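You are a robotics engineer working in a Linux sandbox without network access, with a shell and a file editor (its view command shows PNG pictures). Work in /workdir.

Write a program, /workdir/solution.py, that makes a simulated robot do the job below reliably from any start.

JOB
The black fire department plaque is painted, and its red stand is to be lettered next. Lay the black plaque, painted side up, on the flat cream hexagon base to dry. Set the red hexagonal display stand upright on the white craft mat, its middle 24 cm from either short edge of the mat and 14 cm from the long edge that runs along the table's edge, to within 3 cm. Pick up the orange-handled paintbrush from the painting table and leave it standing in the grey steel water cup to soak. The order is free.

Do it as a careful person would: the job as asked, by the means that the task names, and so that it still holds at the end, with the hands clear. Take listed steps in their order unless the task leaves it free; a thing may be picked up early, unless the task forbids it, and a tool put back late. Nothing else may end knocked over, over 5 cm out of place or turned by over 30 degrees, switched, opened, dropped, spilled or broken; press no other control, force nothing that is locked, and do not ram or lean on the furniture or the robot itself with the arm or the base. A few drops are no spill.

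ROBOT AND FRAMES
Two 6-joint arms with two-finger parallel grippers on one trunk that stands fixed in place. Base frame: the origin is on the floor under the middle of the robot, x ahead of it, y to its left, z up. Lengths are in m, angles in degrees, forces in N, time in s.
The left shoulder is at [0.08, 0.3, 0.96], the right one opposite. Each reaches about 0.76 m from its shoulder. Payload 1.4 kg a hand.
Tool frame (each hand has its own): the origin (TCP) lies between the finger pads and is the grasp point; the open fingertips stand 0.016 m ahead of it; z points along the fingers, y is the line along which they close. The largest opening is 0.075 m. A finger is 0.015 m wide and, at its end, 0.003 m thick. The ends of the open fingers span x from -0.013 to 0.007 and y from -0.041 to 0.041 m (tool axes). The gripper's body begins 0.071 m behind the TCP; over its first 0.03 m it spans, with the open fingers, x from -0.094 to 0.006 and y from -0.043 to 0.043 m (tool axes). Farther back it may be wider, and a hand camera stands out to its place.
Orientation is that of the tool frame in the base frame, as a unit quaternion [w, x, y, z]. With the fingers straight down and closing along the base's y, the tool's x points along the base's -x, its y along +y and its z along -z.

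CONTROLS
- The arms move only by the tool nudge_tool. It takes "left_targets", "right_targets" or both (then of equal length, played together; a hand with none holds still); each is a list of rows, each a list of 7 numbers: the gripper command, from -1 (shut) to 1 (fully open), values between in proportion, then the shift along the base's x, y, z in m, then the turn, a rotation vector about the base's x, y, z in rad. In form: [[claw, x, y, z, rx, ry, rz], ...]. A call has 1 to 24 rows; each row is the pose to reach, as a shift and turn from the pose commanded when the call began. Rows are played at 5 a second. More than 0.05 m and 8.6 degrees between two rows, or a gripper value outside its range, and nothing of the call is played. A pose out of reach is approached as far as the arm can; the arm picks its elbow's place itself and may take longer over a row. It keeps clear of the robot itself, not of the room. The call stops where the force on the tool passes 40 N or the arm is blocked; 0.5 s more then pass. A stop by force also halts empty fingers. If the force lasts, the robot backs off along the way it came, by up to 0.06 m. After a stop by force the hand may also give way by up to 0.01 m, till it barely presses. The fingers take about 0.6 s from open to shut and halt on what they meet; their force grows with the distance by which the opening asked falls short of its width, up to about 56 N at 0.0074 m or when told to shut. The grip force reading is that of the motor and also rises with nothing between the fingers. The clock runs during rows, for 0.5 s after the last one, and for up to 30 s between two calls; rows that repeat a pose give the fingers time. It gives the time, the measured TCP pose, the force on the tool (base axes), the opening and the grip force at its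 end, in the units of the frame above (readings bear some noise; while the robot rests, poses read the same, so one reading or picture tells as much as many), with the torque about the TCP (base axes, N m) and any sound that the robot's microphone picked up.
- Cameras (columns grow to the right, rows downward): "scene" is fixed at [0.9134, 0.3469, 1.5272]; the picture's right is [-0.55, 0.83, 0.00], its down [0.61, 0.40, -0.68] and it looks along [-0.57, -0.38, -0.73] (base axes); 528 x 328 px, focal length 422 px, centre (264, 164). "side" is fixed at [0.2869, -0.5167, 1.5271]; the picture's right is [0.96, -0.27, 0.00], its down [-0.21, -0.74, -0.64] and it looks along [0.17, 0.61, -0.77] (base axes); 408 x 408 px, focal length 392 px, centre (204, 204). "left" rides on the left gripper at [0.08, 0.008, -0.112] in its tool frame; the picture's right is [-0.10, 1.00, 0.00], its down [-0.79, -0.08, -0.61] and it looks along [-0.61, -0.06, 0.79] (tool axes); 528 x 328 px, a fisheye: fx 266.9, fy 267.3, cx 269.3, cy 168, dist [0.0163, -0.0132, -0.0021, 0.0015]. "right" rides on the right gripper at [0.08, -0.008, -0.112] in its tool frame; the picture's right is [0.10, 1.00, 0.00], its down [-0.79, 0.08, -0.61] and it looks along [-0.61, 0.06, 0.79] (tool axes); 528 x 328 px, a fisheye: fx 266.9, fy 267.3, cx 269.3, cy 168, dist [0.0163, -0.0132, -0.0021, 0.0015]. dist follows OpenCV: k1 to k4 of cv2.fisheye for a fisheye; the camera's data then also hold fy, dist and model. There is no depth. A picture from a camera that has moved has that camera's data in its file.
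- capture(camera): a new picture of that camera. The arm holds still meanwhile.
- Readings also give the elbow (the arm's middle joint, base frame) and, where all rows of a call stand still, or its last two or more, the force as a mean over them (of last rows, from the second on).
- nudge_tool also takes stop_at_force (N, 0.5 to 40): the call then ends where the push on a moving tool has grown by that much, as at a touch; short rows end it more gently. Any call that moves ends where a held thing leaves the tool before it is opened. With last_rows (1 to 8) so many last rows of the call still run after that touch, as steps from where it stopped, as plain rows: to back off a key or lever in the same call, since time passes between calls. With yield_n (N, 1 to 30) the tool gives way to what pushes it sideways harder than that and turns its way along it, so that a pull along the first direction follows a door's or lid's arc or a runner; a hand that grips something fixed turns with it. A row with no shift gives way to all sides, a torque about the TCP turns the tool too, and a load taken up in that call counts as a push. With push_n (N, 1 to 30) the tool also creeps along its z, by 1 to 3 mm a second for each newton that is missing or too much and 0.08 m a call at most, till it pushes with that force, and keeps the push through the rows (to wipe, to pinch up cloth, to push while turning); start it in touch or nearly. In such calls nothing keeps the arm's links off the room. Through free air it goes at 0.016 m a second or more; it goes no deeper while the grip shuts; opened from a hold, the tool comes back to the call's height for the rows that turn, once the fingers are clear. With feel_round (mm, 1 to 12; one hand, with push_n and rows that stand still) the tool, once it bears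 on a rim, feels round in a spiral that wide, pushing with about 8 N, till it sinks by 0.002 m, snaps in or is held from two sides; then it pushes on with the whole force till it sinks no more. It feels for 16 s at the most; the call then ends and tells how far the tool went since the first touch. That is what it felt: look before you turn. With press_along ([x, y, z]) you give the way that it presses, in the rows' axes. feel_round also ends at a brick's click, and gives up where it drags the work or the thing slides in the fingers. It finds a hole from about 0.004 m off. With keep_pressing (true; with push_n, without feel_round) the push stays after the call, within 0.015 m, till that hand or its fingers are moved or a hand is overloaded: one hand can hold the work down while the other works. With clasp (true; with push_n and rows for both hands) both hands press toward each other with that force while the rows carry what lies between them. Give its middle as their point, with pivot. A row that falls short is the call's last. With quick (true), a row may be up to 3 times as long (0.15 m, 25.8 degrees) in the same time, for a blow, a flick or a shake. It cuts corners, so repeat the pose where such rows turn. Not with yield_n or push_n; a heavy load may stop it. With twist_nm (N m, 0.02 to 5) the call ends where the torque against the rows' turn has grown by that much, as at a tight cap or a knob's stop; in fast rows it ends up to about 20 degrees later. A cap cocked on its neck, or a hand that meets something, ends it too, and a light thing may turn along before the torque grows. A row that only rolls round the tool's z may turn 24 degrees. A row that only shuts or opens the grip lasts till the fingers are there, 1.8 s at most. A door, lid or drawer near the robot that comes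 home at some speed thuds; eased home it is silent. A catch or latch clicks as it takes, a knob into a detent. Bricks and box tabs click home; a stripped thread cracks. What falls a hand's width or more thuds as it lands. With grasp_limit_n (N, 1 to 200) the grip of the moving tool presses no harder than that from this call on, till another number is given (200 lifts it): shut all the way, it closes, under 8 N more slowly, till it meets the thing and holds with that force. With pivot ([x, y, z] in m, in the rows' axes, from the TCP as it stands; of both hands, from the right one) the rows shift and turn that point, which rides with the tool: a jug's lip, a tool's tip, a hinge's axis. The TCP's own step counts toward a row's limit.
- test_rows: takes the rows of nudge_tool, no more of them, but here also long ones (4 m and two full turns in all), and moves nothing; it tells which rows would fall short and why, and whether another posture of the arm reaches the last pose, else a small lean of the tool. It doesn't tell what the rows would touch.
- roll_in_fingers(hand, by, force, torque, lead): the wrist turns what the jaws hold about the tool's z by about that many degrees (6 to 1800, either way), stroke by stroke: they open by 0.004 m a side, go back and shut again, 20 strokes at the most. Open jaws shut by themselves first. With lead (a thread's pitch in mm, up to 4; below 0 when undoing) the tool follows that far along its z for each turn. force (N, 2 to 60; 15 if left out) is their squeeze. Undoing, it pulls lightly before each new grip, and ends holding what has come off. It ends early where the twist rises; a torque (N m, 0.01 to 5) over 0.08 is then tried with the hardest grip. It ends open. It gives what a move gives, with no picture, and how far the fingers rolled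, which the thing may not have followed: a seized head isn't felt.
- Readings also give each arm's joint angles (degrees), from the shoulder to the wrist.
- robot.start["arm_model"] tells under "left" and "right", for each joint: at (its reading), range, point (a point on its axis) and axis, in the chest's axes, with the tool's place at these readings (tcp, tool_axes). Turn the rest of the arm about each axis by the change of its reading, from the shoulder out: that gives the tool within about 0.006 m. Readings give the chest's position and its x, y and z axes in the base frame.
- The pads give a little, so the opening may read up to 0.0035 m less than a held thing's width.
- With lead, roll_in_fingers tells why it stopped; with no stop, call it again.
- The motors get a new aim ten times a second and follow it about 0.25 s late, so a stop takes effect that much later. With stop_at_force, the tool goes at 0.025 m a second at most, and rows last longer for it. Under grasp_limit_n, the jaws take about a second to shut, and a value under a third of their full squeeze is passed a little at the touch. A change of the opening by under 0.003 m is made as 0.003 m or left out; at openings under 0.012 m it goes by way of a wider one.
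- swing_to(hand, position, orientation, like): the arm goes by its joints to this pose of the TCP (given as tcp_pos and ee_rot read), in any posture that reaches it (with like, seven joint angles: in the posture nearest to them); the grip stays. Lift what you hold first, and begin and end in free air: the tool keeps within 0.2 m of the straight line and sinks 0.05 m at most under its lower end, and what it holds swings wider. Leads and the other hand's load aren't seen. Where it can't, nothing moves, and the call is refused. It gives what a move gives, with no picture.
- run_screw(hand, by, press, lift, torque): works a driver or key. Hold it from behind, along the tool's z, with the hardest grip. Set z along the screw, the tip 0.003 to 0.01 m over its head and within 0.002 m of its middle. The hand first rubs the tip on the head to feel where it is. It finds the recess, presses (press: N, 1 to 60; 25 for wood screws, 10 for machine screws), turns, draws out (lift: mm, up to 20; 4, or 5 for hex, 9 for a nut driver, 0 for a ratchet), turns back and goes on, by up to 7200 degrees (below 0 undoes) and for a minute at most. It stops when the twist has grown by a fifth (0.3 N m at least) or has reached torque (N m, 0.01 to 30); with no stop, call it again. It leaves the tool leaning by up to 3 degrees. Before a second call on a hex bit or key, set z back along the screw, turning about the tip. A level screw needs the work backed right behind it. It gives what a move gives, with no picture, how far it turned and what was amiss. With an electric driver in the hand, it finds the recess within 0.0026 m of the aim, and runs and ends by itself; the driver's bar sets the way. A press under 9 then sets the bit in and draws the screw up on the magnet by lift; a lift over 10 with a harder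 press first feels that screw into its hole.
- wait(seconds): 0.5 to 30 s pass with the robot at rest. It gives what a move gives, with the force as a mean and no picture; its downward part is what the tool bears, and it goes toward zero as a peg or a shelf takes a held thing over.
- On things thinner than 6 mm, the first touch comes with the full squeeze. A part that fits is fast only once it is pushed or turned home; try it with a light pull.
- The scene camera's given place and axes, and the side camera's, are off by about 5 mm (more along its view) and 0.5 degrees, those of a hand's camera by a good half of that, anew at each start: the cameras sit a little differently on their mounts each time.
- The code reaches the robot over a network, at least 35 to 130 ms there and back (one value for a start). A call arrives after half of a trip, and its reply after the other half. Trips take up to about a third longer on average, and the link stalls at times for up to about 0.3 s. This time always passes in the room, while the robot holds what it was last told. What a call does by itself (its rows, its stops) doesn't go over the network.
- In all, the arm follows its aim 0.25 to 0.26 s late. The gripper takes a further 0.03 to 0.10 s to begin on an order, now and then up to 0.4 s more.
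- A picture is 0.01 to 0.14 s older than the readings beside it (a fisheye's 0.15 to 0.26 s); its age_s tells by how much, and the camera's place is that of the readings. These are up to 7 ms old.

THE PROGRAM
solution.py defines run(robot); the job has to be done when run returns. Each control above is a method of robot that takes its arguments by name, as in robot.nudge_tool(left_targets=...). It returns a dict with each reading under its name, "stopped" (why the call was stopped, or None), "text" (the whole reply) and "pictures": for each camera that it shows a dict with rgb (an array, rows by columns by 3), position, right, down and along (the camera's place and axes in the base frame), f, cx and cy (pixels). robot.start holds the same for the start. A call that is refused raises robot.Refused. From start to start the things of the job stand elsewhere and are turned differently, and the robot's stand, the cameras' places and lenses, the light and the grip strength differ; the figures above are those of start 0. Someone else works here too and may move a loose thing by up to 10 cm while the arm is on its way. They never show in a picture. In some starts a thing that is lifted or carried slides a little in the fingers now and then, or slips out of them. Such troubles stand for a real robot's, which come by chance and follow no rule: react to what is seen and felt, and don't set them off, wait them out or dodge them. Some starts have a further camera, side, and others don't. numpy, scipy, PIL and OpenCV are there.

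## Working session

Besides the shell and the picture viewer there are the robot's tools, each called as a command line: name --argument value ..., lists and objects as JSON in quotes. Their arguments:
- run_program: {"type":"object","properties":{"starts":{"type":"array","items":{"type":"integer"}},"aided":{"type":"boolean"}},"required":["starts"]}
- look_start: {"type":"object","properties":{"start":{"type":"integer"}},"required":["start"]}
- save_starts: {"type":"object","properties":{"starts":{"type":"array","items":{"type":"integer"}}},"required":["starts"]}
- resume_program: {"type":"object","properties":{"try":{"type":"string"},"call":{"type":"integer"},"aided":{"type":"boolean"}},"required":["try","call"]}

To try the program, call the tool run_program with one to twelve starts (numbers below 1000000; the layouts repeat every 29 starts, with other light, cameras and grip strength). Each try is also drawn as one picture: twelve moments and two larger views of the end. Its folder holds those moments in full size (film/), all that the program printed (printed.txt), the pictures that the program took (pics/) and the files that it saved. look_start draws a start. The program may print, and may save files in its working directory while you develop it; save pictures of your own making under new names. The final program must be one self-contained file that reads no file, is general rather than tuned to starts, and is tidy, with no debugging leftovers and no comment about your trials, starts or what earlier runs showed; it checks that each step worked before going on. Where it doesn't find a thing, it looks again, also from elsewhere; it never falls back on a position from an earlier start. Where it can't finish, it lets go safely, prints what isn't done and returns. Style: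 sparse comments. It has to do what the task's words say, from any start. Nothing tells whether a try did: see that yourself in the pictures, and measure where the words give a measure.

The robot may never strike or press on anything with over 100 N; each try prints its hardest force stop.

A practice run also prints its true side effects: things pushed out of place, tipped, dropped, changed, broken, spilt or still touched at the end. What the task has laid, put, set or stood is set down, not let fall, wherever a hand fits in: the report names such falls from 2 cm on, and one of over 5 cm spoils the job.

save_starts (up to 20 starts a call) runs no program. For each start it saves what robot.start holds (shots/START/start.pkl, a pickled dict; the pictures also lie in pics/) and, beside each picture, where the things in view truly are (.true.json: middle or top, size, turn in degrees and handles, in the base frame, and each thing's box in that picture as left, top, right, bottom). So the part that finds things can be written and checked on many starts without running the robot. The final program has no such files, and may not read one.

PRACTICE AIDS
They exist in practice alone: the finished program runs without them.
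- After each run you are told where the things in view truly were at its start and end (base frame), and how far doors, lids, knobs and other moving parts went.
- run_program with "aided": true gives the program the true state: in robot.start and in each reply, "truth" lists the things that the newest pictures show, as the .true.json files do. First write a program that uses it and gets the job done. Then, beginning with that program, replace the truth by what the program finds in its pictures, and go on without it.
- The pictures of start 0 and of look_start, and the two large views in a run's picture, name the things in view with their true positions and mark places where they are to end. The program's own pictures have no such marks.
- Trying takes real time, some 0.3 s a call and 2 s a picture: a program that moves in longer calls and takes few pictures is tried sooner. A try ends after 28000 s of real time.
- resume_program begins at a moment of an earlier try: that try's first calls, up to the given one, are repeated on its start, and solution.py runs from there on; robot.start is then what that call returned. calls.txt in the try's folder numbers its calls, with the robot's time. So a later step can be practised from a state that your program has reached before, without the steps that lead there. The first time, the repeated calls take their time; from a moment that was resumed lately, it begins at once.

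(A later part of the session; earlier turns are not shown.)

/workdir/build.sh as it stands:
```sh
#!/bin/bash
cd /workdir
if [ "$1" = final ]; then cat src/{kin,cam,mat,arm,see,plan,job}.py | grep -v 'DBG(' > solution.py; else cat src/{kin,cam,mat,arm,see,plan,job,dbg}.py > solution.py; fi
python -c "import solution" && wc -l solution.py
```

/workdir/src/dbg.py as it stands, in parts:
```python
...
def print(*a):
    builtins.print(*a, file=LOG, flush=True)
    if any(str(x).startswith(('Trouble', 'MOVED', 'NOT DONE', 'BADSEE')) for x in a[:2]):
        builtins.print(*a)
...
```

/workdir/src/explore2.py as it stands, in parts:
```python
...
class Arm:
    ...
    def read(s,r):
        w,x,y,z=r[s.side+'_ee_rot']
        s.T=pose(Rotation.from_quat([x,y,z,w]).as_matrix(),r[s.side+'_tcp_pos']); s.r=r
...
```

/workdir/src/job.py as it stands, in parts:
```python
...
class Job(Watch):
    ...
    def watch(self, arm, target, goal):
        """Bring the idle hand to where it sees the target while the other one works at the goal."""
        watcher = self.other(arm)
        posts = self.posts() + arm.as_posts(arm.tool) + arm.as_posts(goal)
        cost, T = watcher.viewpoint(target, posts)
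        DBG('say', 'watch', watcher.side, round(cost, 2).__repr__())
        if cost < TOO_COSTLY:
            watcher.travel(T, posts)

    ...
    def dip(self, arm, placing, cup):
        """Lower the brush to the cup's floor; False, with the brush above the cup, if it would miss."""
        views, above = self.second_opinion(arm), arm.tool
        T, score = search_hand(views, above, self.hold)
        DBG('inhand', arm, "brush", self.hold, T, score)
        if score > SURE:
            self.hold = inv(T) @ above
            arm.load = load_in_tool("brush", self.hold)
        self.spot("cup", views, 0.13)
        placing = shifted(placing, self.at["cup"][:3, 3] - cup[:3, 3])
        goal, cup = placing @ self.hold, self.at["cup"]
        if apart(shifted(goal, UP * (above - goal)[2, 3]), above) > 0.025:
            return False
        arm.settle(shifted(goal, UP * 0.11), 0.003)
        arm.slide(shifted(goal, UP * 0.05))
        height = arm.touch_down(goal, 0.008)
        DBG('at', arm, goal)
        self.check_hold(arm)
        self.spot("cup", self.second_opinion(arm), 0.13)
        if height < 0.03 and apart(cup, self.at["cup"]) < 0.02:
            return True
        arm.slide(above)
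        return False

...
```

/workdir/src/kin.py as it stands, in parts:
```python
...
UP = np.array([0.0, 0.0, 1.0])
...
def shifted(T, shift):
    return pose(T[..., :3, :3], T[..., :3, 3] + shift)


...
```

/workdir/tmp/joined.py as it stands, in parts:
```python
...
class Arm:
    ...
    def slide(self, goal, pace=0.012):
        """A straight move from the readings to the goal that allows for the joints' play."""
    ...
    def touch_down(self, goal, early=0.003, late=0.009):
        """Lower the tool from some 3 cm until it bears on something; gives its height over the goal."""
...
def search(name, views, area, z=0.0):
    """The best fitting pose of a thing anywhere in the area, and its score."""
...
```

run_program --starts '[6,8]' --aided true

```text
start 6: the program ran to its end; ended at 216 s after 161 calls; force stops 0; side effects: none; picture: runs/009_start6/film.png
truly, at the start (base frame, m): black plaque middle [0.308, 0.071, 0.764], turned 12.0 degrees; bare hexagon base middle [0.488, 0.163, 0.769], turned -45.0 degrees; red display stand middle [0.395, 0.293, 0.799], turned -36.0 degrees; craft mat top [0.339, 0.127, 0.762], turned -45.0 degrees; round brush middle [0.47, 0.03, 0.766], turned 47.0 degrees; steel water cup middle [0.501, -0.17, 0.805], turned 5.0 degrees; bottle cap middle [0.516, 0.351, 0.831], turned -129.0 degrees; monkey bust middle [0.427, 0.414, 0.806], turned -45.0 degrees; nozzle cap middle [0.544, 0.274, 0.891], turned -100.0 degrees; thinner bottle middle [0.516, 0.351, 0.794], turned -129.0 degrees; water squeeze bottle middle [0.544, 0.274, 0.819], turned -100.0 degrees; explorer figure middle [0.484, 0.396, 0.791], turned -45.0 degrees; crumpled paper towel middle [0.283, 0.361, 0.772], its own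 corners [[0.3, 0.34, 0.77], [0.306, 0.373, 0.769], [0.264, 0.382, 0.764], [0.259, 0.352, 0.769]], 57% lying open; bottle cap middle [0.54, 0.232, 0.824], turned -133.0 degrees; black bottle cap middle [0.392, 0.431, 0.766], turned -45.0 degrees; used paper towel middle [0.329, 0.426, 0.772], its own corners [[0.362, 0.417, 0.767], [0.333, 0.456, 0.773], [0.304, 0.443, 0.763], [0.318, 0.397, 0.766]], 71% lying open
truly, at the end (base frame, m): black plaque middle [0.483, 0.162, 0.778], turned 15.0 degrees; bare hexagon base middle [0.486, 0.162, 0.769], turned -45.0 degrees; red display stand middle [0.34, 0.125, 0.799], turned -67.0 degrees; craft mat top [0.339, 0.127, 0.762], turned -45.0 degrees; round brush middle [0.5, -0.191, 0.836], turned 78.0 degrees; steel water cup middle [0.501, -0.17, 0.805], turned 5.0 degrees; crumpled paper towel middle [0.283, 0.361, 0.772], its own corners [[0.3, 0.34, 0.77], [0.306, 0.373, 0.769], [0.264, 0.382, 0.764], [0.259, 0.352, 0.769]], 57% lying open; paint palette middle [0.244, 0.244, 0.767], turned -24.0 degrees; used paper towel middle [0.329, 0.426, 0.772], its own corners [[0.362, 0.417, 0.767], [0.333, 0.456, 0.773], [0.304, 0.443, 0.763], [0.318, 0.397, 0.766]], 71% lying open; monkey bust middle [0.427, 0.414, 0.806], turned -45.0 degrees; black bottle cap middle [0.392, 0.431, 0.766], turned -45.0 degrees; nozzle cap middle [0.544, 0.274, 0.891], turned -100.0 degrees; bottle cap middle [0.516, 0.351, 0.831], turned -129.0 degrees; rescue worker figure middle [0.396, 0.49, 0.792], turned -45.0 degrees; explorer figure middle [0.484, 0.396, 0.791], turned -45.0 degrees; thinner bottle middle [0.516, 0.351, 0.794], turned -129.0 degrees

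start 8: the program ran to its end; ended at 209 s after 159 calls; force stops 0; side effects: none; picture: runs/009_start8/film.png
truly, at the start (base frame, m): black plaque middle [0.361, 0.115, 0.764], turned 134.0 degrees; bare hexagon base middle [0.497, 0.062, 0.769], turned 47.0 degrees; red display stand middle [0.43, 0.258, 0.799], turned -36.0 degrees; craft mat top [0.375, 0.092, 0.762], turned -45.0 degrees; round brush middle [0.452, -0.083, 0.766], turned -18.0 degrees; steel water cup middle [0.625, -0.187, 0.805], turned 48.0 degrees; monkey bust middle [0.462, 0.379, 0.806], turned -45.0 degrees; crumpled paper towel middle [0.318, 0.326, 0.772], its own corners [[0.335, 0.304, 0.77], [0.342, 0.338, 0.769], [0.3, 0.346, 0.764], [0.295, 0.316, 0.769]], 57% lying open; used paper towel middle [0.364, 0.39, 0.772], its own corners [[0.397, 0.382, 0.767], [0.369, 0.421, 0.773], [0.339, 0.408, 0.763], [0.353, 0.362, 0.766]], 71% lying open; black bottle cap middle [0.427, 0.395, 0.766], turned -45.0 degrees; bottle cap middle [0.551, 0.316, 0.831], turned -129.0 degrees; explorer figure middle [0.519, 0.361, 0.791], turned -45.0 degrees; thinner bottle middle [0.551, 0.316, 0.794], turned -129.0 degrees; tape scrap middle [0.495, -0.202, 0.762], its own corners [[0.483, -0.219, 0.76], [0.516, -0.196, 0.762], [0.507, -0.184, 0.762], [0.474, -0.207, 0.76]], 100% lying open; rescue worker figure middle [0.431, 0.454, 0.792], turned -45.0 degrees; paint palette middle [0.28, 0.209, 0.767], turned -24.0 degrees
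truly, at the end (base frame, m): black plaque middle [0.497, 0.063, 0.778], turned 136.0 degrees; bare hexagon base middle [0.497, 0.061, 0.769], turned 47.0 degrees; red display stand middle [0.369, 0.088, 0.799], turned -65.0 degrees; craft mat top [0.375, 0.092, 0.762], turned -45.0 degrees; round brush middle [0.622, -0.208, 0.836], turned 80.0 degrees; steel water cup middle [0.625, -0.187, 0.805], turned 49.0 degrees; crumpled paper towel middle [0.318, 0.326, 0.772], its own corners [[0.335, 0.304, 0.77], [0.342, 0.338, 0.769], [0.3, 0.346, 0.764], [0.295, 0.316, 0.769]], 57% lying open; paint palette middle [0.28, 0.209, 0.767], turned -24.0 degrees; used paper towel middle [0.364, 0.39, 0.772], its own corners [[0.397, 0.382, 0.767], [0.369, 0.421, 0.773], [0.339, 0.408, 0.763], [0.353, 0.362, 0.766]], 71% lying open; monkey bust middle [0.462, 0.379, 0.806], turned -45.0 degrees; black bottle cap middle [0.427, 0.395, 0.766], turned -45.0 degrees; rescue worker figure middle [0.431, 0.454, 0.792], turned -45.0 degrees; bottle cap middle [0.551, 0.316, 0.831], turned -129.0 degrees; nozzle cap middle [0.58, 0.238, 0.891], turned -100.0 degrees; tape scrap middle [0.495, -0.202, 0.762], its own corners [[0.483, -0.219, 0.76], [0.516, -0.196, 0.762], [0.507, -0.184, 0.762], [0.474, -0.207, 0.76]], 100% lying open; explorer figure middle [0.519, 0.361, 0.791], turned -45.0 degrees
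```

```bash
cd /workdir; for d in 009_start6 009_start8; do grep -v -e ' down ' -e 'look#' -e ' send ' -e 'truth:' runs/$d/log.txt; done
```

```text
[24 33s] spot plaque v9/10 0.53 (true 0.53 other 0.20) err [-0.2 -1.2 -0.   0.2]  
[24 33s] spot base v9/10 0.32 (true 0.32 other 0.11) err [ 0.3 -2.  -0.   0.8]  
[24 33s] spot stand v9/10 0.44 (true 0.44 other 0.07) err [ 0.1  0.4 -0.   0.8]  
        marks [24.2 11.3 10.8 19.4 10.3 10.9]
[24 33s] spot brush v9/10 0.39 (true 0.39 other 0.19) err [-0.5 -0.6  0.5  0.2]  
        marks [ 43.2 -43.1]
[24 33s] spot cup v9/10 0.49 (true 0.49 other 0.18) err [-3.   1.5 -0.  -0. ]  
[28 42s] spot plaque v12/3 0.44 (true 0.44 other 0.19) err [ 0.1 -1.4 -0.   0.2]  
[32 45s] spot base v15/3 0.25 (true 0.25 other 0.12) err [ 1.  -2.7 -0.   1.5]  
[32 45s] PLAN plaque 0.06 left lean 0 A to [ 80.4 107.1  14. ]
[34 50s] spot plaque v16/1 0.48 (true 0.48 other 0.26) err [-0.2 -2.2 -0.  -0. ]  
[36 52s] spot plaque v17/1 0.46 (true 0.46 other 0.23) err [-0.2 -2.3 -0.   0.2]  
[42 58s] at goal [-0.3  0.3 -0.4  0.   0.1  0.2]
[43 58s] spot plaque v18/1 0.45 (true 0.45 other 0.18) err [-0.1 -1.5 -0.   0.2]  
[44 61s] opening 60.1
[45 63s] opening 60.1
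[45 63s] PLAN plaque 0.06 left lean 0 B to [ 80.4 107.1  14. ]
[46 66s] opening 60.1
[47 66s] INHAND plaque v19 0.37 seen-true [0.1 0.6 1.1] exp-true [-0.3 -0.7  1.1] tilt true 1.0 seen 0.4 exp 0.4
[47 66s] watch right np.float64(0.58)
[51 70s] spot base v22/3 0.30 (true 0.30 other 0.08) err [-0.3 -2.8 -0.  -2.5]  
[57 81s] at goal [ 0.4  0.3  0.2  0.  -0.1 -0. ]
[57 81s] opening 60.1
[65 90s] spot plaque v25/3 0.43 (true 0.43 other 0.28) err [ 0.4 -1.4 -0.   0.7]  
[69 93s] spot brush v28/3 0.40 (true 0.40 other 0.25) err [ 0.8 -1.6  0.5 -0.6]  
        marks [ 75.5 -75.5]
[74 100s] spot cup v31/3 0.46 (true 0.46 other 0.29) err [-4.8 -1.7 -0.  -0. ]  
[74 100s] PLAN brush 0.64 left lean -20 B to [ 330.9 -132.    88.6]
[78 110s] spot brush v32/1 0.42 (true 0.42 other 0.26) err [ 1.5 -3.   0.5 -0.7]  
        marks [ 55. -55.]
[80 112s] spot brush v33/1 0.40 (true 0.40 other 0.26) err [ 1.3 -3.9  0.5 -0.8]  
        marks [ 59.2 -59.2]
[86 119s] at goal [-0.2  0.4  1.2  0.1  0.3  0.1]
[87 119s] spot brush v34/1 0.41 (true 0.41 other 0.32) err [ 1.3 -3.1  0.5 -0.8]  
        marks [ 39.4 -39.4]
[88 122s] opening 6.2
[89 124s] opening 6.2
[89 124s] PLAN brush 0.14 left lean -21 B to [ 330.9 -132.    88.6]
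[92 136s] opening 6.2
[92 136s] watch right np.float64(0.61)
[96 139s] INHAND brush v37 0.32 seen-true [-1.1 -3.1 -5.2] exp-true [3.6 0.1 3.5] tilt true 78.0 seen 77.1 exp 78.0
[96 139s] spot cup v37/3 0.45 (true 0.45 other 0.25) err [-3.7 -1.5 -0.  -0. ]  
[106 152s] at goal [ 3.4 -0.5 -9.  -0.  -0.6  0. ]
[106 152s] opening 6.2
[109 152s] spot cup v40/3 0.49 (true 0.49 other 0.35) err [-3.1 -1.  -0.  -0. ]  
[118 165s] spot brush v43/3 0.46 (true 0.46 other 0.16) err [-0.5 -5.4  1.8  0. ]  
[123 171s] spot stand v46/3 0.37 (true 0.37 other 0.00) err [-2.   0.4 -0.   0.2]  
        marks [21.   9.   3.6 13.7  9.9  7.5]
[123 171s] PLAN stand 0.23 left lean 35 A to [  0.  -24.5   0. ]
[125 175s] spot stand v47/1 0.33 (true 0.33 other 0.00) err [ 1.   1.9 -0.   1.7]  
        marks [34.9 19.8 19.1 36.3 21.1 10.3]
[127 176s] spot stand v48/1 0.34 (true 0.34 other 0.11) err [-0.9  1.9 -0.   0.3]  
        marks [39.9 20.7 21.8 37.9 15.7 13.6]
[130 180s] at goal [ 0.3 -0.2 -1.3 -0.1  0.1 -0.3]
[131 180s] spot stand v49/1 0.36 (true 0.36 other 0.12) err [ 0.4 -0.4 -0.   0.7]  
        marks [36.  24.4 22.7 32.9 27.2 25.2]
[132 183s] opening 30.8
[133 185s] opening 30.8
[133 185s] PLAN stand 0.02 left lean 35 A to [  0.  -24.5   0. ]
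[134 188s] opening 30.8
[135 188s] INHAND stand v50 0.37 seen-true [ 1.2 -1.8  0.5] exp-true [ 4.1 -3.4  0.5] tilt true 1.0 seen 0.7 exp 0.7
[140 194s] at goal [ 2.2  0.5  0.2  0.2 -0.6  0. ]
[140 194s] opening 30.8
[148 203s] spot stand v53/3 0.38 (true 0.38 other 0.11) err [-0.1 -1.3 -0.   1. ]  
        marks [24.2 10.8  3.5 11.8 11.1  9.8]
[152 206s] spot plaque v56/3 0.42 (true 0.42 other 0.28) err [ 0.4 -1.4 -0.   0.7]  
[156 210s] spot brush v59/3 0.43 (true 0.43 other 0.11) err [-1.2 -5.9  1.8  0. ]  
[160 213s] spot stand v62/3 0.38 (true 0.38 other 0.11) err [-0.  -1.  -0.   0.8]  
        marks [24.5 10.3  4.4 10.7 11.2 11.1]
left [-0.   0.   0.4 -0.1  0.7  3.2 -4.3 -6.1 -7.3 -0.  -3.1  0.4  3.   0.  -0.1  0.1] fingers 68
right [  0.1  -0.1  -0.    1.    2.4   0.1  -1.7 -12.4  -5.6  -0.7   3.1   0.5  -0.2   0.1  -0.1  -0. ] fingers 64
[24 32s] spot plaque v9/10 0.59 (true 0.59 other 0.20) err [ 0.8 -0.8 -0.   0.3]  
[24 32s] spot base v9/10 0.50 (true 0.50 other 0.12) err [ 1.5 -1.4 -0.  -1. ]  
[24 32s] spot stand v9/10 0.43 (true 0.43 other 0.10) err [ 1.   1.1 -0.  -0.7]  
        marks [25.6 12.  12.3 19.8 13.1 12.4]
[24 32s] spot brush v9/10 0.56 (true 0.56 other 0.38) err [ 1.7 -0.2  0.5 -0.1]  
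        marks [ 36.  -35.9]
[24 32s] spot cup v9/10 0.48 (true 0.48 other 0.18) err [-2.4 -2.1 -0.  -0. ]  
[28 40s] spot plaque v12/3 0.54 (true 0.54 other 0.21) err [ 0.8 -1.  -0.   0.3]  
[32 43s] spot base v15/3 0.33 (true 0.33 other 0.18) err [ 1.2 -1.  -0.   0.8]  
[32 43s] PLAN plaque 0.07 left lean 0 A to [108.2  43.1  14. ]
[34 49s] spot plaque v16/1 0.48 (true 0.48 other 0.26) err [ 1.7 -0.7 -0.   1. ]  
[36 50s] spot plaque v17/1 0.47 (true 0.47 other 0.22) err [ 1.2 -0.7 -0.   0.3]  
[42 57s] at goal [-0.6  0.2 -0.  -0.1 -0.2  0.1]
[43 57s] spot plaque v18/1 0.47 (true 0.47 other 0.23) err [ 1.3 -0.3 -0.   0.3]  
[44 59s] opening 60.0
[45 61s] opening 60.0
[45 61s] PLAN plaque 0.06 left lean 0 B to [108.2  43.1  14. ]
[46 64s] opening 60.0
[47 64s] INHAND plaque v19 0.44 seen-true [ 0.7 -0.6  1.3] exp-true [ 2.  -0.6  1.3] tilt true 1.0 seen 0.6 exp 0.6
[47 64s] watch right np.float64(0.63)
[51 67s] spot base v22/3 0.39 (true 0.39 other 0.15) err [-0.7 -1.5 -0.  -0.2]  
[58 76s] at goal [ 1.7  0.4  0.4  0.2 -0.5  0.4]
[58 76s] opening 60.0
[66 88s] spot plaque v25/3 0.50 (true 0.50 other 0.29) err [-0.4 -0.6 -0.   0.4]  
[70 91s] spot brush v28/3 0.45 (true 0.45 other 0.30) err [ 1.7 -0.2  0.5  0.3]  
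        marks [ 26.2 -25.6]
[75 98s] spot cup v31/3 0.51 (true 0.51 other 0.23) err [-4.8  0.1 -0.  -0. ]  
[75 98s] PLAN brush 0.56 right lean 20 A to [382.8 -59.2  85.3]
[77 101s] spot brush v32/1 0.47 (true 0.47 other 0.35) err [-0.4  0.   0.5  0.4]  
        marks [ 29.8 -29.8]
[79 103s] spot brush v33/1 0.47 (true 0.47 other 0.34) err [ 0.7 -0.8  0.5  0.6]  
        marks [ 18.3 -18.3]
[85 110s] at goal [-1.  -0.2 -0.4  0.1 -0.1  0.1]
[86 110s] spot brush v34/1 0.46 (true 0.46 other 0.32) err [-1.5 -1.6  0.5  0.2]  
        marks [ 22.1 -22.1]
[87 113s] opening 6.5
[88 114s] opening 6.5
[88 114s] PLAN brush 0.45 right lean 20 A to [382.8 -59.2  85.3]
[90 124s] opening 6.5
[90 124s] watch left np.float64(1.11)
[94 128s] INHAND brush v37 0.32 seen-true [ 0.8 -1.6 -1.1] exp-true [-2.5 -1.3  4.5] tilt true 78.0 seen 78.3 exp 74.1
[94 128s] spot cup v37/3 0.37 (true 0.37 other 0.22) err [ 2.3 -1.9 -0.  -0. ]  
[103 139s] at goal [ 1.  -0.5 -3.9 -0.2 -0.5 -0.3]
[103 139s] opening 6.3
[106 139s] spot cup v40/3 0.37 (true 0.37 other 0.22) err [ 4.1  0.3 -0.  -0. ]  
[115 154s] spot brush v43/3 0.49 (true 0.49 other 0.17) err [ 5.2 -4.7  1.8 -0. ]  
[120 160s] spot stand v46/3 0.42 (true 0.42 other 0.00) err [-0.7 -0.1 -0.   0.3]  
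        marks [23.4 11.   6.2 13.9 12.4  9.5]
[120 160s] PLAN stand 0.21 left lean 35 A to [  0.  -24.5   0. ]
[122 164s] spot stand v47/1 0.33 (true 0.33 other 0.00) err [ 0.9  3.1 -0.   1. ]  
        marks [35.1 18.6 18.8 37.2 18.9 13.9]
[124 166s] spot stand v48/1 0.35 (true 0.35 other 0.13) err [ 0.1  2.  -0.  -0.2]  
        marks [41.9 18.4 24.  40.6 19.9 18.7]
[127 169s] at goal [-0.3 -0.3 -1.1 -0.   0.1 -0.2]
[128 169s] spot stand v49/1 0.34 (true 0.34 other 0.12) err [ 1.1  0.5 -0.   0.3]  
        marks [37.8 21.7 22.5 37.3 23.6 23.9]
[129 172s] opening 30.8
[130 174s] opening 30.8
[130 174s] PLAN stand 0.01 left lean 35 A to [  0.  -24.5   0. ]
[131 176s] opening 30.8
[132 176s] INHAND stand v50 0.30 seen-true [2.6 1.7 3.7] exp-true [ 2.5 -3.9  3.8] tilt true 4.0 seen 0.8 exp 0.8
[137 182s] at goal [ 1.4  0.9  2.3  0.3 -0.4  0.1]
[137 182s] opening 30.8
[145 191s] spot stand v53/3 0.41 (true 0.41 other 0.00) err [ 0.6 -0.3 -0.   0.2]  
        marks [27.2 10.5  5.7 13.4 11.5 10.2]
[149 194s] spot plaque v56/3 0.48 (true 0.48 other 0.26) err [-0.  -0.6 -0.   0.4]  
[154 200s] spot brush v59/3 0.49 (true 0.49 other 0.18) err [ 0.4  2.9 -2.1 -0. ]  
[158 205s] spot stand v62/3 0.35 (true 0.35 other 0.12) err [-1.3  1.3 -0.   0.5]  
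        marks [17.2  7.4  9.1 13.  10.6 11.2]
left [ 0.1  0.   0.5 -1.3 -0.1 -0.7  6.1 -0.1  1.5  0.3  2.8 -3.9 -0.5  0.1  0.1  0.2] fingers 71
right [ 0.  -0.4  0.2  2.2  2.1 -4.3 -3.2 -6.6  7.7 -0.   2.7 -2.2 -0.6  0.  -0.   0.1] fingers 67
```

```bash
cd /workdir; sed -i 's/height = arm.touch_down(goal, 0.008)\n        DBG/XX/' src/job.py; python - <<'E'
s=open('/workdir/src/job.py').read()
s=s.replace('''        arm.slide(shifted(goal, UP * 0.05))
        height = arm.touch_down(goal, 0.008)''','''        arm.slide(shifted(goal, UP * 0.05))
        height = arm.touch_down(goal, 0.008, 0.015)''').replace("round(cost, 2).__repr__()","'%.2f' % cost")
open('/workdir/src/job.py','w').write(s)
E
./build.sh
cat > tools/summ.py <<'E'
import sys,re,glob,collections
import numpy as np
for pat in sys.argv[1:]:
  for d in sorted(glob.glob(f'/workdir/runs/{pat}*'),key=lambda d:(d.split('/')[-1][:3],int(d.split('start')[1]))):
    try: L=open(d+'/log.txt').read().split('\n')
    except FileNotFoundError: print(d,'no log'); continue
    S=collections.defaultdict(list); plans=[]; ex=[]; at=[]; mk=[]
    for l in L:
        m=re.search(r'spot (\w+) v\d+/\d+ ([-\d.]+) \(true ([-\d.]+) other ([-\d.]+)\) err \[(.*?)\]',l)
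        if m: S[m[1]].append((float(m[2]),float(m[4]),np.linalg.norm(np.array(m[5].split(),float)[:3])))
        m=re.search(r'PLAN (\w+) ([\d.inf]+) ?(\w?)',l)
        if m and float(m[2])>1: plans.append(f'{m[1][:2]}{m[3]}{m[2]}')
        if l.startswith(('Trouble','BADSEE','MOVED','NOT DONE')) or 'UNSEEN' in l or 'SOUND' in l or ' NOT ' in l and 0: ex.append(l[:150])
        m=re.search(r'INHAND (\w+) v\d+ ([-\d.]+) seen-true \[(.*?)\] exp-true \[(.*?)\]',l)
        if m:
            a,b=(np.linalg.norm(np.array(m[k].split(),float)) for k in (3,4))
            if a>8 or b>10 or float(m[2])<.22: ex.append(l[:170])
        m=re.search(r'at goal \[(.*?)\]',l)
        if m: at.append(float(m[1].split()[2]))
        m=re.search(r'travel .* cost ([\d.]+)',l)
        if m and float(m[1])>2: ex.append(l)
    print(d.split('/')[-1],' '.join(f"{k[:3]} {min(x[0] for x in v):.2f}/{max(x[1] for x in v):.2f}/{max(x[2] for x in v):.0f}" for k,v in S.items()),'|',*plans,'| z',*[f'{z:.0f}' for z in at])
    for l in ex: print('     ',l)
E
```

```text
1598 solution.py
```

run_program --starts '[7,9,10,11,12,13]' --aided true

```text
start 7: the program ran to its end; ended at 210 s after 163 calls; force stops 0; side effects: none; picture: runs/010_start7/film.png
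truly, at the start (base frame, m): black plaque middle [0.253, 0.068, 0.764], turned -133.0 degrees; bare hexagon base middle [0.488, 0.163, 0.769], turned -45.0 degrees; red display stand middle [0.395, 0.293, 0.799], turned -36.0 degrees; craft mat top [0.339, 0.127, 0.762], turned -45.0 degrees; round brush middle [0.449, 0.011, 0.766], turned 43.0 degrees; steel water cup middle [0.583, -0.245, 0.805], turned -12.0 degrees; bottle cap middle [0.516, 0.351, 0.831], turned -129.0 degrees; monkey bust middle [0.427, 0.414, 0.806], turned -45.0 degrees; nozzle cap middle [0.544, 0.274, 0.891], turned -100.0 degrees; thinner bottle middle [0.516, 0.351, 0.794], turned -129.0 degrees; water squeeze bottle middle [0.544, 0.274, 0.819], turned -100.0 degrees; bottle cap middle [0.54, 0.232, 0.824], turned -133.0 degrees; crumpled paper towel middle [0.283, 0.361, 0.772], its own corners [[0.3, 0.34, 0.77], [0.306, 0.373, 0.769], [0.264, 0.382, 0.764], [0.259, 0.352, 0.769]], 57% lying open; explorer figure middle [0.484, 0.396, 0.791], turned -45.0 degrees; black bottle cap middle [0.392, 0.431, 0.766], turned -45.0 degrees; used paper towel middle [0.329, 0.426, 0.772], its own corners [[0.362, 0.417, 0.767], [0.333, 0.456, 0.773], [0.304, 0.443, 0.763], [0.318, 0.397, 0.766]], 71% lying open
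truly, at the end (base frame, m): black plaque middle [0.483, 0.162, 0.778], turned -165.0 degrees; bare hexagon base middle [0.484, 0.161, 0.769], turned -45.0 degrees; red display stand middle [0.343, 0.124, 0.799], turned -56.0 degrees; craft mat top [0.339, 0.127, 0.762], turned -45.0 degrees; round brush middle [0.562, -0.24, 0.836], turned -1.0 degrees; steel water cup middle [0.583, -0.245, 0.805], turned -12.0 degrees; crumpled paper towel middle [0.283, 0.361, 0.772], its own corners [[0.3, 0.34, 0.77], [0.306, 0.373, 0.769], [0.264, 0.382, 0.764], [0.259, 0.352, 0.769]], 57% lying open; paint palette middle [0.244, 0.244, 0.767], turned -24.0 degrees; used paper towel middle [0.329, 0.426, 0.772], its own corners [[0.362, 0.417, 0.767], [0.333, 0.456, 0.773], [0.304, 0.443, 0.763], [0.318, 0.397, 0.766]], 71% lying open; monkey bust middle [0.427, 0.414, 0.806], turned -45.0 degrees; black bottle cap middle [0.392, 0.431, 0.766], turned -45.0 degrees; nozzle cap middle [0.544, 0.274, 0.891], turned -100.0 degrees; bottle cap middle [0.516, 0.351, 0.831], turned -129.0 degrees; rescue worker figure middle [0.396, 0.49, 0.792], turned -45.0 degrees; explorer figure middle [0.484, 0.396, 0.791], turned -45.0 degrees; thinner bottle middle [0.516, 0.351, 0.794], turned -129.0 degrees

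start 9: the program ran to its end; ended at 216 s after 159 calls; force stops 0; side effects: none; picture: runs/010_start9/film.png
truly, at the start (base frame, m): black plaque middle [0.417, 0.083, 0.764], turned -101.0 degrees; bare hexagon base middle [0.581, 0.138, 0.769], turned -149.0 degrees; red display stand middle [0.466, 0.293, 0.799], turned -36.0 degrees; craft mat top [0.41, 0.127, 0.762], turned -45.0 degrees; round brush middle [0.47, 0.006, 0.766], turned -126.0 degrees; steel water cup middle [0.646, -0.189, 0.805], turned 9.0 degrees; crumpled paper towel middle [0.354, 0.361, 0.772], its own corners [[0.37, 0.34, 0.77], [0.377, 0.373, 0.769], [0.335, 0.382, 0.764], [0.33, 0.352, 0.769]], 57% lying open; paint palette middle [0.315, 0.244, 0.767], turned -24.0 degrees; used paper towel middle [0.399, 0.426, 0.772], its own corners [[0.432, 0.417, 0.767], [0.404, 0.456, 0.773], [0.374, 0.443, 0.763], [0.389, 0.397, 0.766]], 71% lying open; monkey bust middle [0.498, 0.414, 0.806], turned -45.0 degrees; black bottle cap middle [0.462, 0.431, 0.766], turned -45.0 degrees; bottle cap middle [0.587, 0.351, 0.831], turned -129.0 degrees; explorer figure middle [0.555, 0.396, 0.791], turned -45.0 degrees; nozzle cap middle [0.615, 0.274, 0.891], turned -100.0 degrees; thinner bottle middle [0.587, 0.351, 0.794], turned -129.0 degrees; tape scrap middle [0.53, -0.166, 0.762], its own corners [[0.518, -0.184, 0.76], [0.551, -0.161, 0.762], [0.543, -0.149, 0.762], [0.51, -0.172, 0.76]], 100% lying open
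truly, at the end (base frame, m): black plaque middle [0.582, 0.141, 0.778], turned -57.0 degrees; bare hexagon base middle [0.581, 0.138, 0.769], turned -150.0 degrees; red display stand middle [0.413, 0.125, 0.799], turned -54.0 degrees; craft mat top [0.41, 0.127, 0.762], turned -45.0 degrees; round brush middle [0.66, -0.173, 0.835], turned -137.0 degrees; steel water cup middle [0.646, -0.189, 0.805], turned 9.0 degrees; paint palette middle [0.315, 0.244, 0.767], turned -24.0 degrees; crumpled paper towel middle [0.354, 0.361, 0.772], its own corners [[0.37, 0.34, 0.77], [0.377, 0.373, 0.769], [0.335, 0.382, 0.764], [0.33, 0.352, 0.769]], 57% lying open; used paper towel middle [0.399, 0.426, 0.772], its own corners [[0.432, 0.417, 0.767], [0.404, 0.456, 0.773], [0.374, 0.443, 0.763], [0.389, 0.397, 0.766]], 71% lying open; monkey bust middle [0.498, 0.414, 0.806], turned -45.0 degrees; black bottle cap middle [0.462, 0.431, 0.766], turned -45.0 degrees; rescue worker figure middle [0.467, 0.49, 0.792], turned -45.0 degrees; bottle cap middle [0.587, 0.351, 0.831], turned -129.0 degrees; nozzle cap middle [0.615, 0.274, 0.891], turned -100.0 degrees; explorer figure middle [0.555, 0.396, 0.791], turned -45.0 degrees; tape scrap middle [0.53, -0.166, 0.762], its own corners [[0.518, -0.184, 0.76], [0.551, -0.161, 0.762], [0.543, -0.149, 0.762], [0.51, -0.172, 0.76]], 100% lying open

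start 10: the program ran to its end; ended at 281 s after 237 calls; force stops 0; side effects: none; picture: runs/010_start10/film.png
truly, at the start (base frame, m): black plaque middle [0.404, 0.17, 0.764], turned 9.0 degrees; bare hexagon base middle [0.496, 0.231, 0.769], turned -134.0 degrees; red display stand middle [0.43, 0.329, 0.799], turned -36.0 degrees; craft mat top [0.375, 0.163, 0.762], turned -45.0 degrees; round brush middle [0.477, 0.021, 0.766], turned 53.0 degrees; steel water cup middle [0.549, -0.129, 0.805], turned -117.0 degrees; crumpled paper towel middle [0.318, 0.397, 0.772], its own corners [[0.335, 0.375, 0.77], [0.342, 0.408, 0.769], [0.3, 0.417, 0.764], [0.295, 0.387, 0.769]], 57% lying open; paint palette middle [0.28, 0.28, 0.767], turned -24.0 degrees; nozzle cap middle [0.58, 0.309, 0.891], turned -100.0 degrees; bottle cap middle [0.551, 0.387, 0.831], turned -129.0 degrees; monkey bust middle [0.462, 0.45, 0.806], turned -45.0 degrees; bottle cap middle [0.576, 0.268, 0.824], turned -133.0 degrees; water squeeze bottle middle [0.58, 0.309, 0.819], turned -100.0 degrees; used paper towel middle [0.364, 0.461, 0.772], its own corners [[0.397, 0.453, 0.767], [0.369, 0.492, 0.773], [0.339, 0.479, 0.763], [0.353, 0.433, 0.766]], 71% lying open; thinner bottle middle [0.551, 0.387, 0.794], turned -129.0 degrees; yellow paint bottle middle [0.576, 0.268, 0.79], turned -133.0 degrees
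truly, at the end (base frame, m): black plaque middle [0.499, 0.232, 0.778], turned 5.0 degrees; bare hexagon base middle [0.501, 0.232, 0.769], turned -134.0 degrees; red display stand middle [0.378, 0.159, 0.799], turned -57.0 degrees; craft mat top [0.375, 0.163, 0.762], turned -45.0 degrees; round brush middle [0.552, -0.151, 0.837], turned 77.0 degrees; steel water cup middle [0.549, -0.129, 0.805], turned -117.0 degrees; paint palette middle [0.28, 0.28, 0.767], turned -24.0 degrees; crumpled paper towel middle [0.318, 0.397, 0.772], its own corners [[0.335, 0.375, 0.77], [0.342, 0.408, 0.769], [0.3, 0.417, 0.764], [0.295, 0.387, 0.769]], 57% lying open; used paper towel middle [0.364, 0.461, 0.772], its own corners [[0.397, 0.453, 0.767], [0.369, 0.492, 0.773], [0.339, 0.479, 0.763], [0.353, 0.433, 0.766]], 71% lying open; monkey bust middle [0.462, 0.45, 0.806], turned -45.0 degrees; black bottle cap middle [0.427, 0.466, 0.766], turned -45.0 degrees; nozzle cap middle [0.58, 0.309, 0.891], turned -100.0 degrees; bottle cap middle [0.551, 0.387, 0.831], turned -129.0 degrees; rescue worker figure middle [0.431, 0.525, 0.792], turned -45.0 degrees; bottle cap middle [0.576, 0.268, 0.824], turned -133.0 degrees; explorer figure middle [0.519, 0.432, 0.791], turned -45.0 degrees
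BADSEE [43 55s] spot plaque v18/1 0.37 (true 0.00 other 0.30) err [ 7.4  8.6 -0.  -0.7]  
Trouble: the plaque is not where it was
BADSEE [62 74s] spot plaque v27/1 0.36 (true 0.34 other 0.25) err [ 7.4  8.6 -0.  -0.3]  
Trouble: the plaque is not where it was
Trouble: the left arm was stopped: stopped in row 5 (left hand): the held thing left the tool; the commanded pose is now the measured one
MOVED plaque during plaque 95 [-21.2 -22.6  -2.    0.    0. ]
MOVED plaque during plaque 105 [79.9 38.9 -1.   0.   0. ]
Trouble: the plaque is not where it was

start 11: the program ran to its end; ended at 228 s after 180 calls; force stops 0; side effects: none; picture: runs/010_start11/film.png
truly, at the start (base frame, m): black plaque middle [0.362, 0.0, 0.764], turned 54.0 degrees; bare hexagon base middle [0.523, 0.127, 0.769], turned -45.0 degrees; red display stand middle [0.406, 0.278, 0.799], turned 45.0 degrees; craft mat top [0.375, 0.092, 0.762], turned -45.0 degrees; round brush middle [0.545, 0.023, 0.766], turned -129.0 degrees; steel water cup middle [0.441, -0.11, 0.807], turned -77.0 degrees; monkey bust middle [0.462, 0.379, 0.806], turned -45.0 degrees; crumpled paper towel middle [0.318, 0.326, 0.772], its own corners [[0.335, 0.304, 0.77], [0.342, 0.338, 0.769], [0.3, 0.346, 0.764], [0.295, 0.316, 0.769]], 57% lying open; used paper towel middle [0.364, 0.39, 0.772], its own corners [[0.397, 0.382, 0.767], [0.369, 0.421, 0.773], [0.339, 0.408, 0.763], [0.353, 0.362, 0.766]], 71% lying open; black bottle cap middle [0.427, 0.395, 0.766], turned -45.0 degrees; bottle cap middle [0.551, 0.316, 0.831], turned -129.0 degrees; explorer figure middle [0.519, 0.361, 0.791], turned -45.0 degrees; thinner bottle middle [0.551, 0.316, 0.794], turned -129.0 degrees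; tape scrap middle [0.495, -0.202, 0.762], its own corners [[0.483, -0.219, 0.76], [0.516, -0.196, 0.762], [0.507, -0.184, 0.762], [0.474, -0.207, 0.76]], 100% lying open; rescue worker figure middle [0.431, 0.454, 0.792], turned -45.0 degrees; paint palette middle [0.28, 0.209, 0.767], turned -24.0 degrees
truly, at the end (base frame, m): black plaque middle [0.522, 0.132, 0.778], turned 134.0 degrees; bare hexagon base middle [0.521, 0.13, 0.769], turned -45.0 degrees; red display stand middle [0.372, 0.091, 0.799], turned 15.0 degrees; craft mat top [0.375, 0.092, 0.762], turned -45.0 degrees; round brush middle [0.46, -0.104, 0.837], turned -166.0 degrees; steel water cup middle [0.441, -0.11, 0.807], turned -77.0 degrees; crumpled paper towel middle [0.318, 0.326, 0.772], its own corners [[0.335, 0.304, 0.77], [0.342, 0.338, 0.769], [0.3, 0.346, 0.764], [0.295, 0.316, 0.769]], 57% lying open; paint palette middle [0.28, 0.209, 0.767], turned -24.0 degrees; used paper towel middle [0.364, 0.39, 0.772], its own corners [[0.397, 0.382, 0.767], [0.369, 0.421, 0.773], [0.339, 0.408, 0.763], [0.353, 0.362, 0.766]], 71% lying open; monkey bust middle [0.462, 0.379, 0.806], turned -45.0 degrees; black bottle cap middle [0.427, 0.395, 0.766], turned -45.0 degrees; rescue worker figure middle [0.431, 0.454, 0.792], turned -45.0 degrees; bottle cap middle [0.551, 0.316, 0.831], turned -129.0 degrees; nozzle cap middle [0.58, 0.238, 0.891], turned -100.0 degrees; tape scrap middle [0.495, -0.202, 0.762], its own corners [[0.483, -0.219, 0.76], [0.516, -0.196, 0.762], [0.507, -0.184, 0.762], [0.474, -0.207, 0.76]], 100% lying open; explorer figure middle [0.519, 0.361, 0.791], turned -45.0 degrees
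MOVED brush during brush 100 [-132.2  -77.1   24.     0.     0. ]

start 12: the program ran to its end; ended at 291 s after 243 calls; force stops 0; side effects: none; picture: runs/010_start12/film.png
truly, at the start (base frame, m): black plaque middle [0.392, -0.046, 0.764], turned -94.0 degrees; bare hexagon base middle [0.582, 0.037, 0.769], turned -132.0 degrees; red display stand middle [0.447, 0.237, 0.799], turned 125.0 degrees; craft mat top [0.41, 0.057, 0.762], turned -45.0 degrees; round brush middle [0.491, -0.137, 0.766], turned -115.0 degrees; steel water cup middle [0.603, -0.206, 0.805], turned -30.0 degrees; crumpled paper towel middle [0.354, 0.291, 0.772], its own corners [[0.37, 0.269, 0.77], [0.377, 0.302, 0.769], [0.335, 0.311, 0.764], [0.33, 0.281, 0.769]], 57% lying open; used paper towel middle [0.399, 0.355, 0.772], its own corners [[0.432, 0.347, 0.767], [0.404, 0.386, 0.773], [0.374, 0.373, 0.763], [0.389, 0.327, 0.766]], 71% lying open; monkey bust middle [0.498, 0.343, 0.806], turned -45.0 degrees; black bottle cap middle [0.462, 0.36, 0.766], turned -45.0 degrees; rescue worker figure middle [0.467, 0.419, 0.792], turned -45.0 degrees; tape scrap middle [0.53, -0.237, 0.762], its own corners [[0.518, -0.255, 0.76], [0.551, -0.232, 0.762], [0.543, -0.22, 0.762], [0.51, -0.242, 0.76]], 100% lying open; explorer figure middle [0.555, 0.326, 0.791], turned -45.0 degrees; bottle cap middle [0.587, 0.281, 0.831], turned -129.0 degrees; paint palette middle [0.315, 0.174, 0.767], turned -24.0 degrees; thinner bottle middle [0.587, 0.281, 0.794], turned -129.0 degrees
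truly, at the end (base frame, m): black plaque middle [0.585, 0.035, 0.778], turned -106.0 degrees; bare hexagon base middle [0.583, 0.038, 0.769], turned -132.0 degrees; red display stand middle [0.413, 0.056, 0.799], turned 94.0 degrees; craft mat top [0.41, 0.057, 0.762], turned -45.0 degrees; round brush middle [0.613, -0.187, 0.836], turned -101.0 degrees; steel water cup middle [0.603, -0.206, 0.805], turned -30.0 degrees; crumpled paper towel middle [0.354, 0.291, 0.772], its own corners [[0.37, 0.269, 0.77], [0.377, 0.302, 0.769], [0.335, 0.311, 0.764], [0.33, 0.281, 0.769]], 57% lying open; used paper towel middle [0.399, 0.355, 0.772], its own corners [[0.432, 0.347, 0.767], [0.404, 0.386, 0.773], [0.374, 0.373, 0.763], [0.389, 0.327, 0.766]], 71% lying open; paint palette middle [0.315, 0.174, 0.767], turned -24.0 degrees; monkey bust middle [0.498, 0.343, 0.806], turned -45.0 degrees; black bottle cap middle [0.462, 0.36, 0.766], turned -45.0 degrees; rescue worker figure middle [0.467, 0.419, 0.792], turned -45.0 degrees; tape scrap middle [0.53, -0.237, 0.762], its own corners [[0.518, -0.255, 0.76], [0.551, -0.232, 0.762], [0.543, -0.22, 0.762], [0.51, -0.242, 0.76]], 100% lying open; bottle cap middle [0.587, 0.281, 0.831], turned -129.0 degrees; explorer figure middle [0.555, 0.326, 0.791], turned -45.0 degrees; bottle cap middle [0.579, 0.398, 0.827], turned -75.0 degrees
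MOVED plaque during plaque 37 [57.3 43.1  1.   0.   0. ]
Trouble: the plaque is not where it was
BADSEE [65 81s] spot base v30/3 0.28 (true 0.15 other 0.28) err [   6.  -148.    -0.    14.3]  
MOVED brush during brush 159 [-158.4   41.    30.     0.     0. ]

start 13: the program ran to its end; ended at 203 s after 157 calls; force stops 0; side effects: none; picture: runs/010_start13/film.png
truly, at the start (base frame, m): black plaque middle [0.421, 0.064, 0.764], turned -69.0 degrees; bare hexagon base middle [0.594, 0.127, 0.769], turned -45.0 degrees; red display stand middle [0.466, 0.281, 0.799], turned -47.0 degrees; craft mat top [0.445, 0.092, 0.762], turned -45.0 degrees; round brush middle [0.494, -0.084, 0.766], turned -86.0 degrees; steel water cup middle [0.651, -0.228, 0.805], turned -43.0 degrees; crumpled paper towel middle [0.389, 0.326, 0.772], its own corners [[0.406, 0.304, 0.77], [0.412, 0.338, 0.769], [0.371, 0.346, 0.764], [0.365, 0.316, 0.769]], 57% lying open; used paper towel middle [0.435, 0.39, 0.772], its own corners [[0.468, 0.382, 0.767], [0.439, 0.421, 0.773], [0.41, 0.408, 0.763], [0.424, 0.362, 0.766]], 71% lying open; paint palette middle [0.35, 0.209, 0.767], turned -24.0 degrees; monkey bust middle [0.533, 0.379, 0.806], turned -45.0 degrees; black bottle cap middle [0.498, 0.395, 0.766], turned -45.0 degrees; rescue worker figure middle [0.502, 0.454, 0.792], turned -45.0 degrees; tape scrap middle [0.566, -0.202, 0.762], its own corners [[0.553, -0.219, 0.76], [0.587, -0.196, 0.762], [0.578, -0.184, 0.762], [0.545, -0.207, 0.76]], 100% lying open; explorer figure middle [0.59, 0.361, 0.791], turned -45.0 degrees; bottle cap middle [0.622, 0.316, 0.831], turned -129.0 degrees; thinner bottle middle [0.622, 0.316, 0.794], turned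 -129.0 degrees
truly, at the end (base frame, m): black plaque middle [0.592, 0.133, 0.778], turned -75.0 degrees; bare hexagon base middle [0.593, 0.132, 0.769], turned -47.0 degrees; red display stand middle [0.445, 0.091, 0.799], turned -80.0 degrees; craft mat top [0.445, 0.092, 0.762], turned -45.0 degrees; round brush middle [0.665, -0.213, 0.836], turned -140.0 degrees; steel water cup middle [0.651, -0.228, 0.805], turned -43.0 degrees; crumpled paper towel middle [0.389, 0.326, 0.772], its own corners [[0.406, 0.304, 0.77], [0.412, 0.338, 0.769], [0.371, 0.346, 0.764], [0.365, 0.316, 0.769]], 57% lying open; paint palette middle [0.35, 0.209, 0.767], turned -24.0 degrees; used paper towel middle [0.435, 0.39, 0.772], its own corners [[0.468, 0.382, 0.767], [0.439, 0.421, 0.773], [0.41, 0.408, 0.763], [0.424, 0.362, 0.766]], 71% lying open; monkey bust middle [0.533, 0.379, 0.806], turned -45.0 degrees; black bottle cap middle [0.498, 0.395, 0.766], turned -45.0 degrees; rescue worker figure middle [0.502, 0.454, 0.792], turned -45.0 degrees; bottle cap middle [0.622, 0.316, 0.831], turned -129.0 degrees; tape scrap middle [0.566, -0.202, 0.762], its own corners [[0.553, -0.219, 0.76], [0.587, -0.196, 0.762], [0.578, -0.184, 0.762], [0.545, -0.207, 0.76]], 100% lying open; explorer figure middle [0.59, 0.361, 0.791], turned -45.0 degrees; nozzle cap middle [0.651, 0.238, 0.891], turned -100.0 degrees
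```

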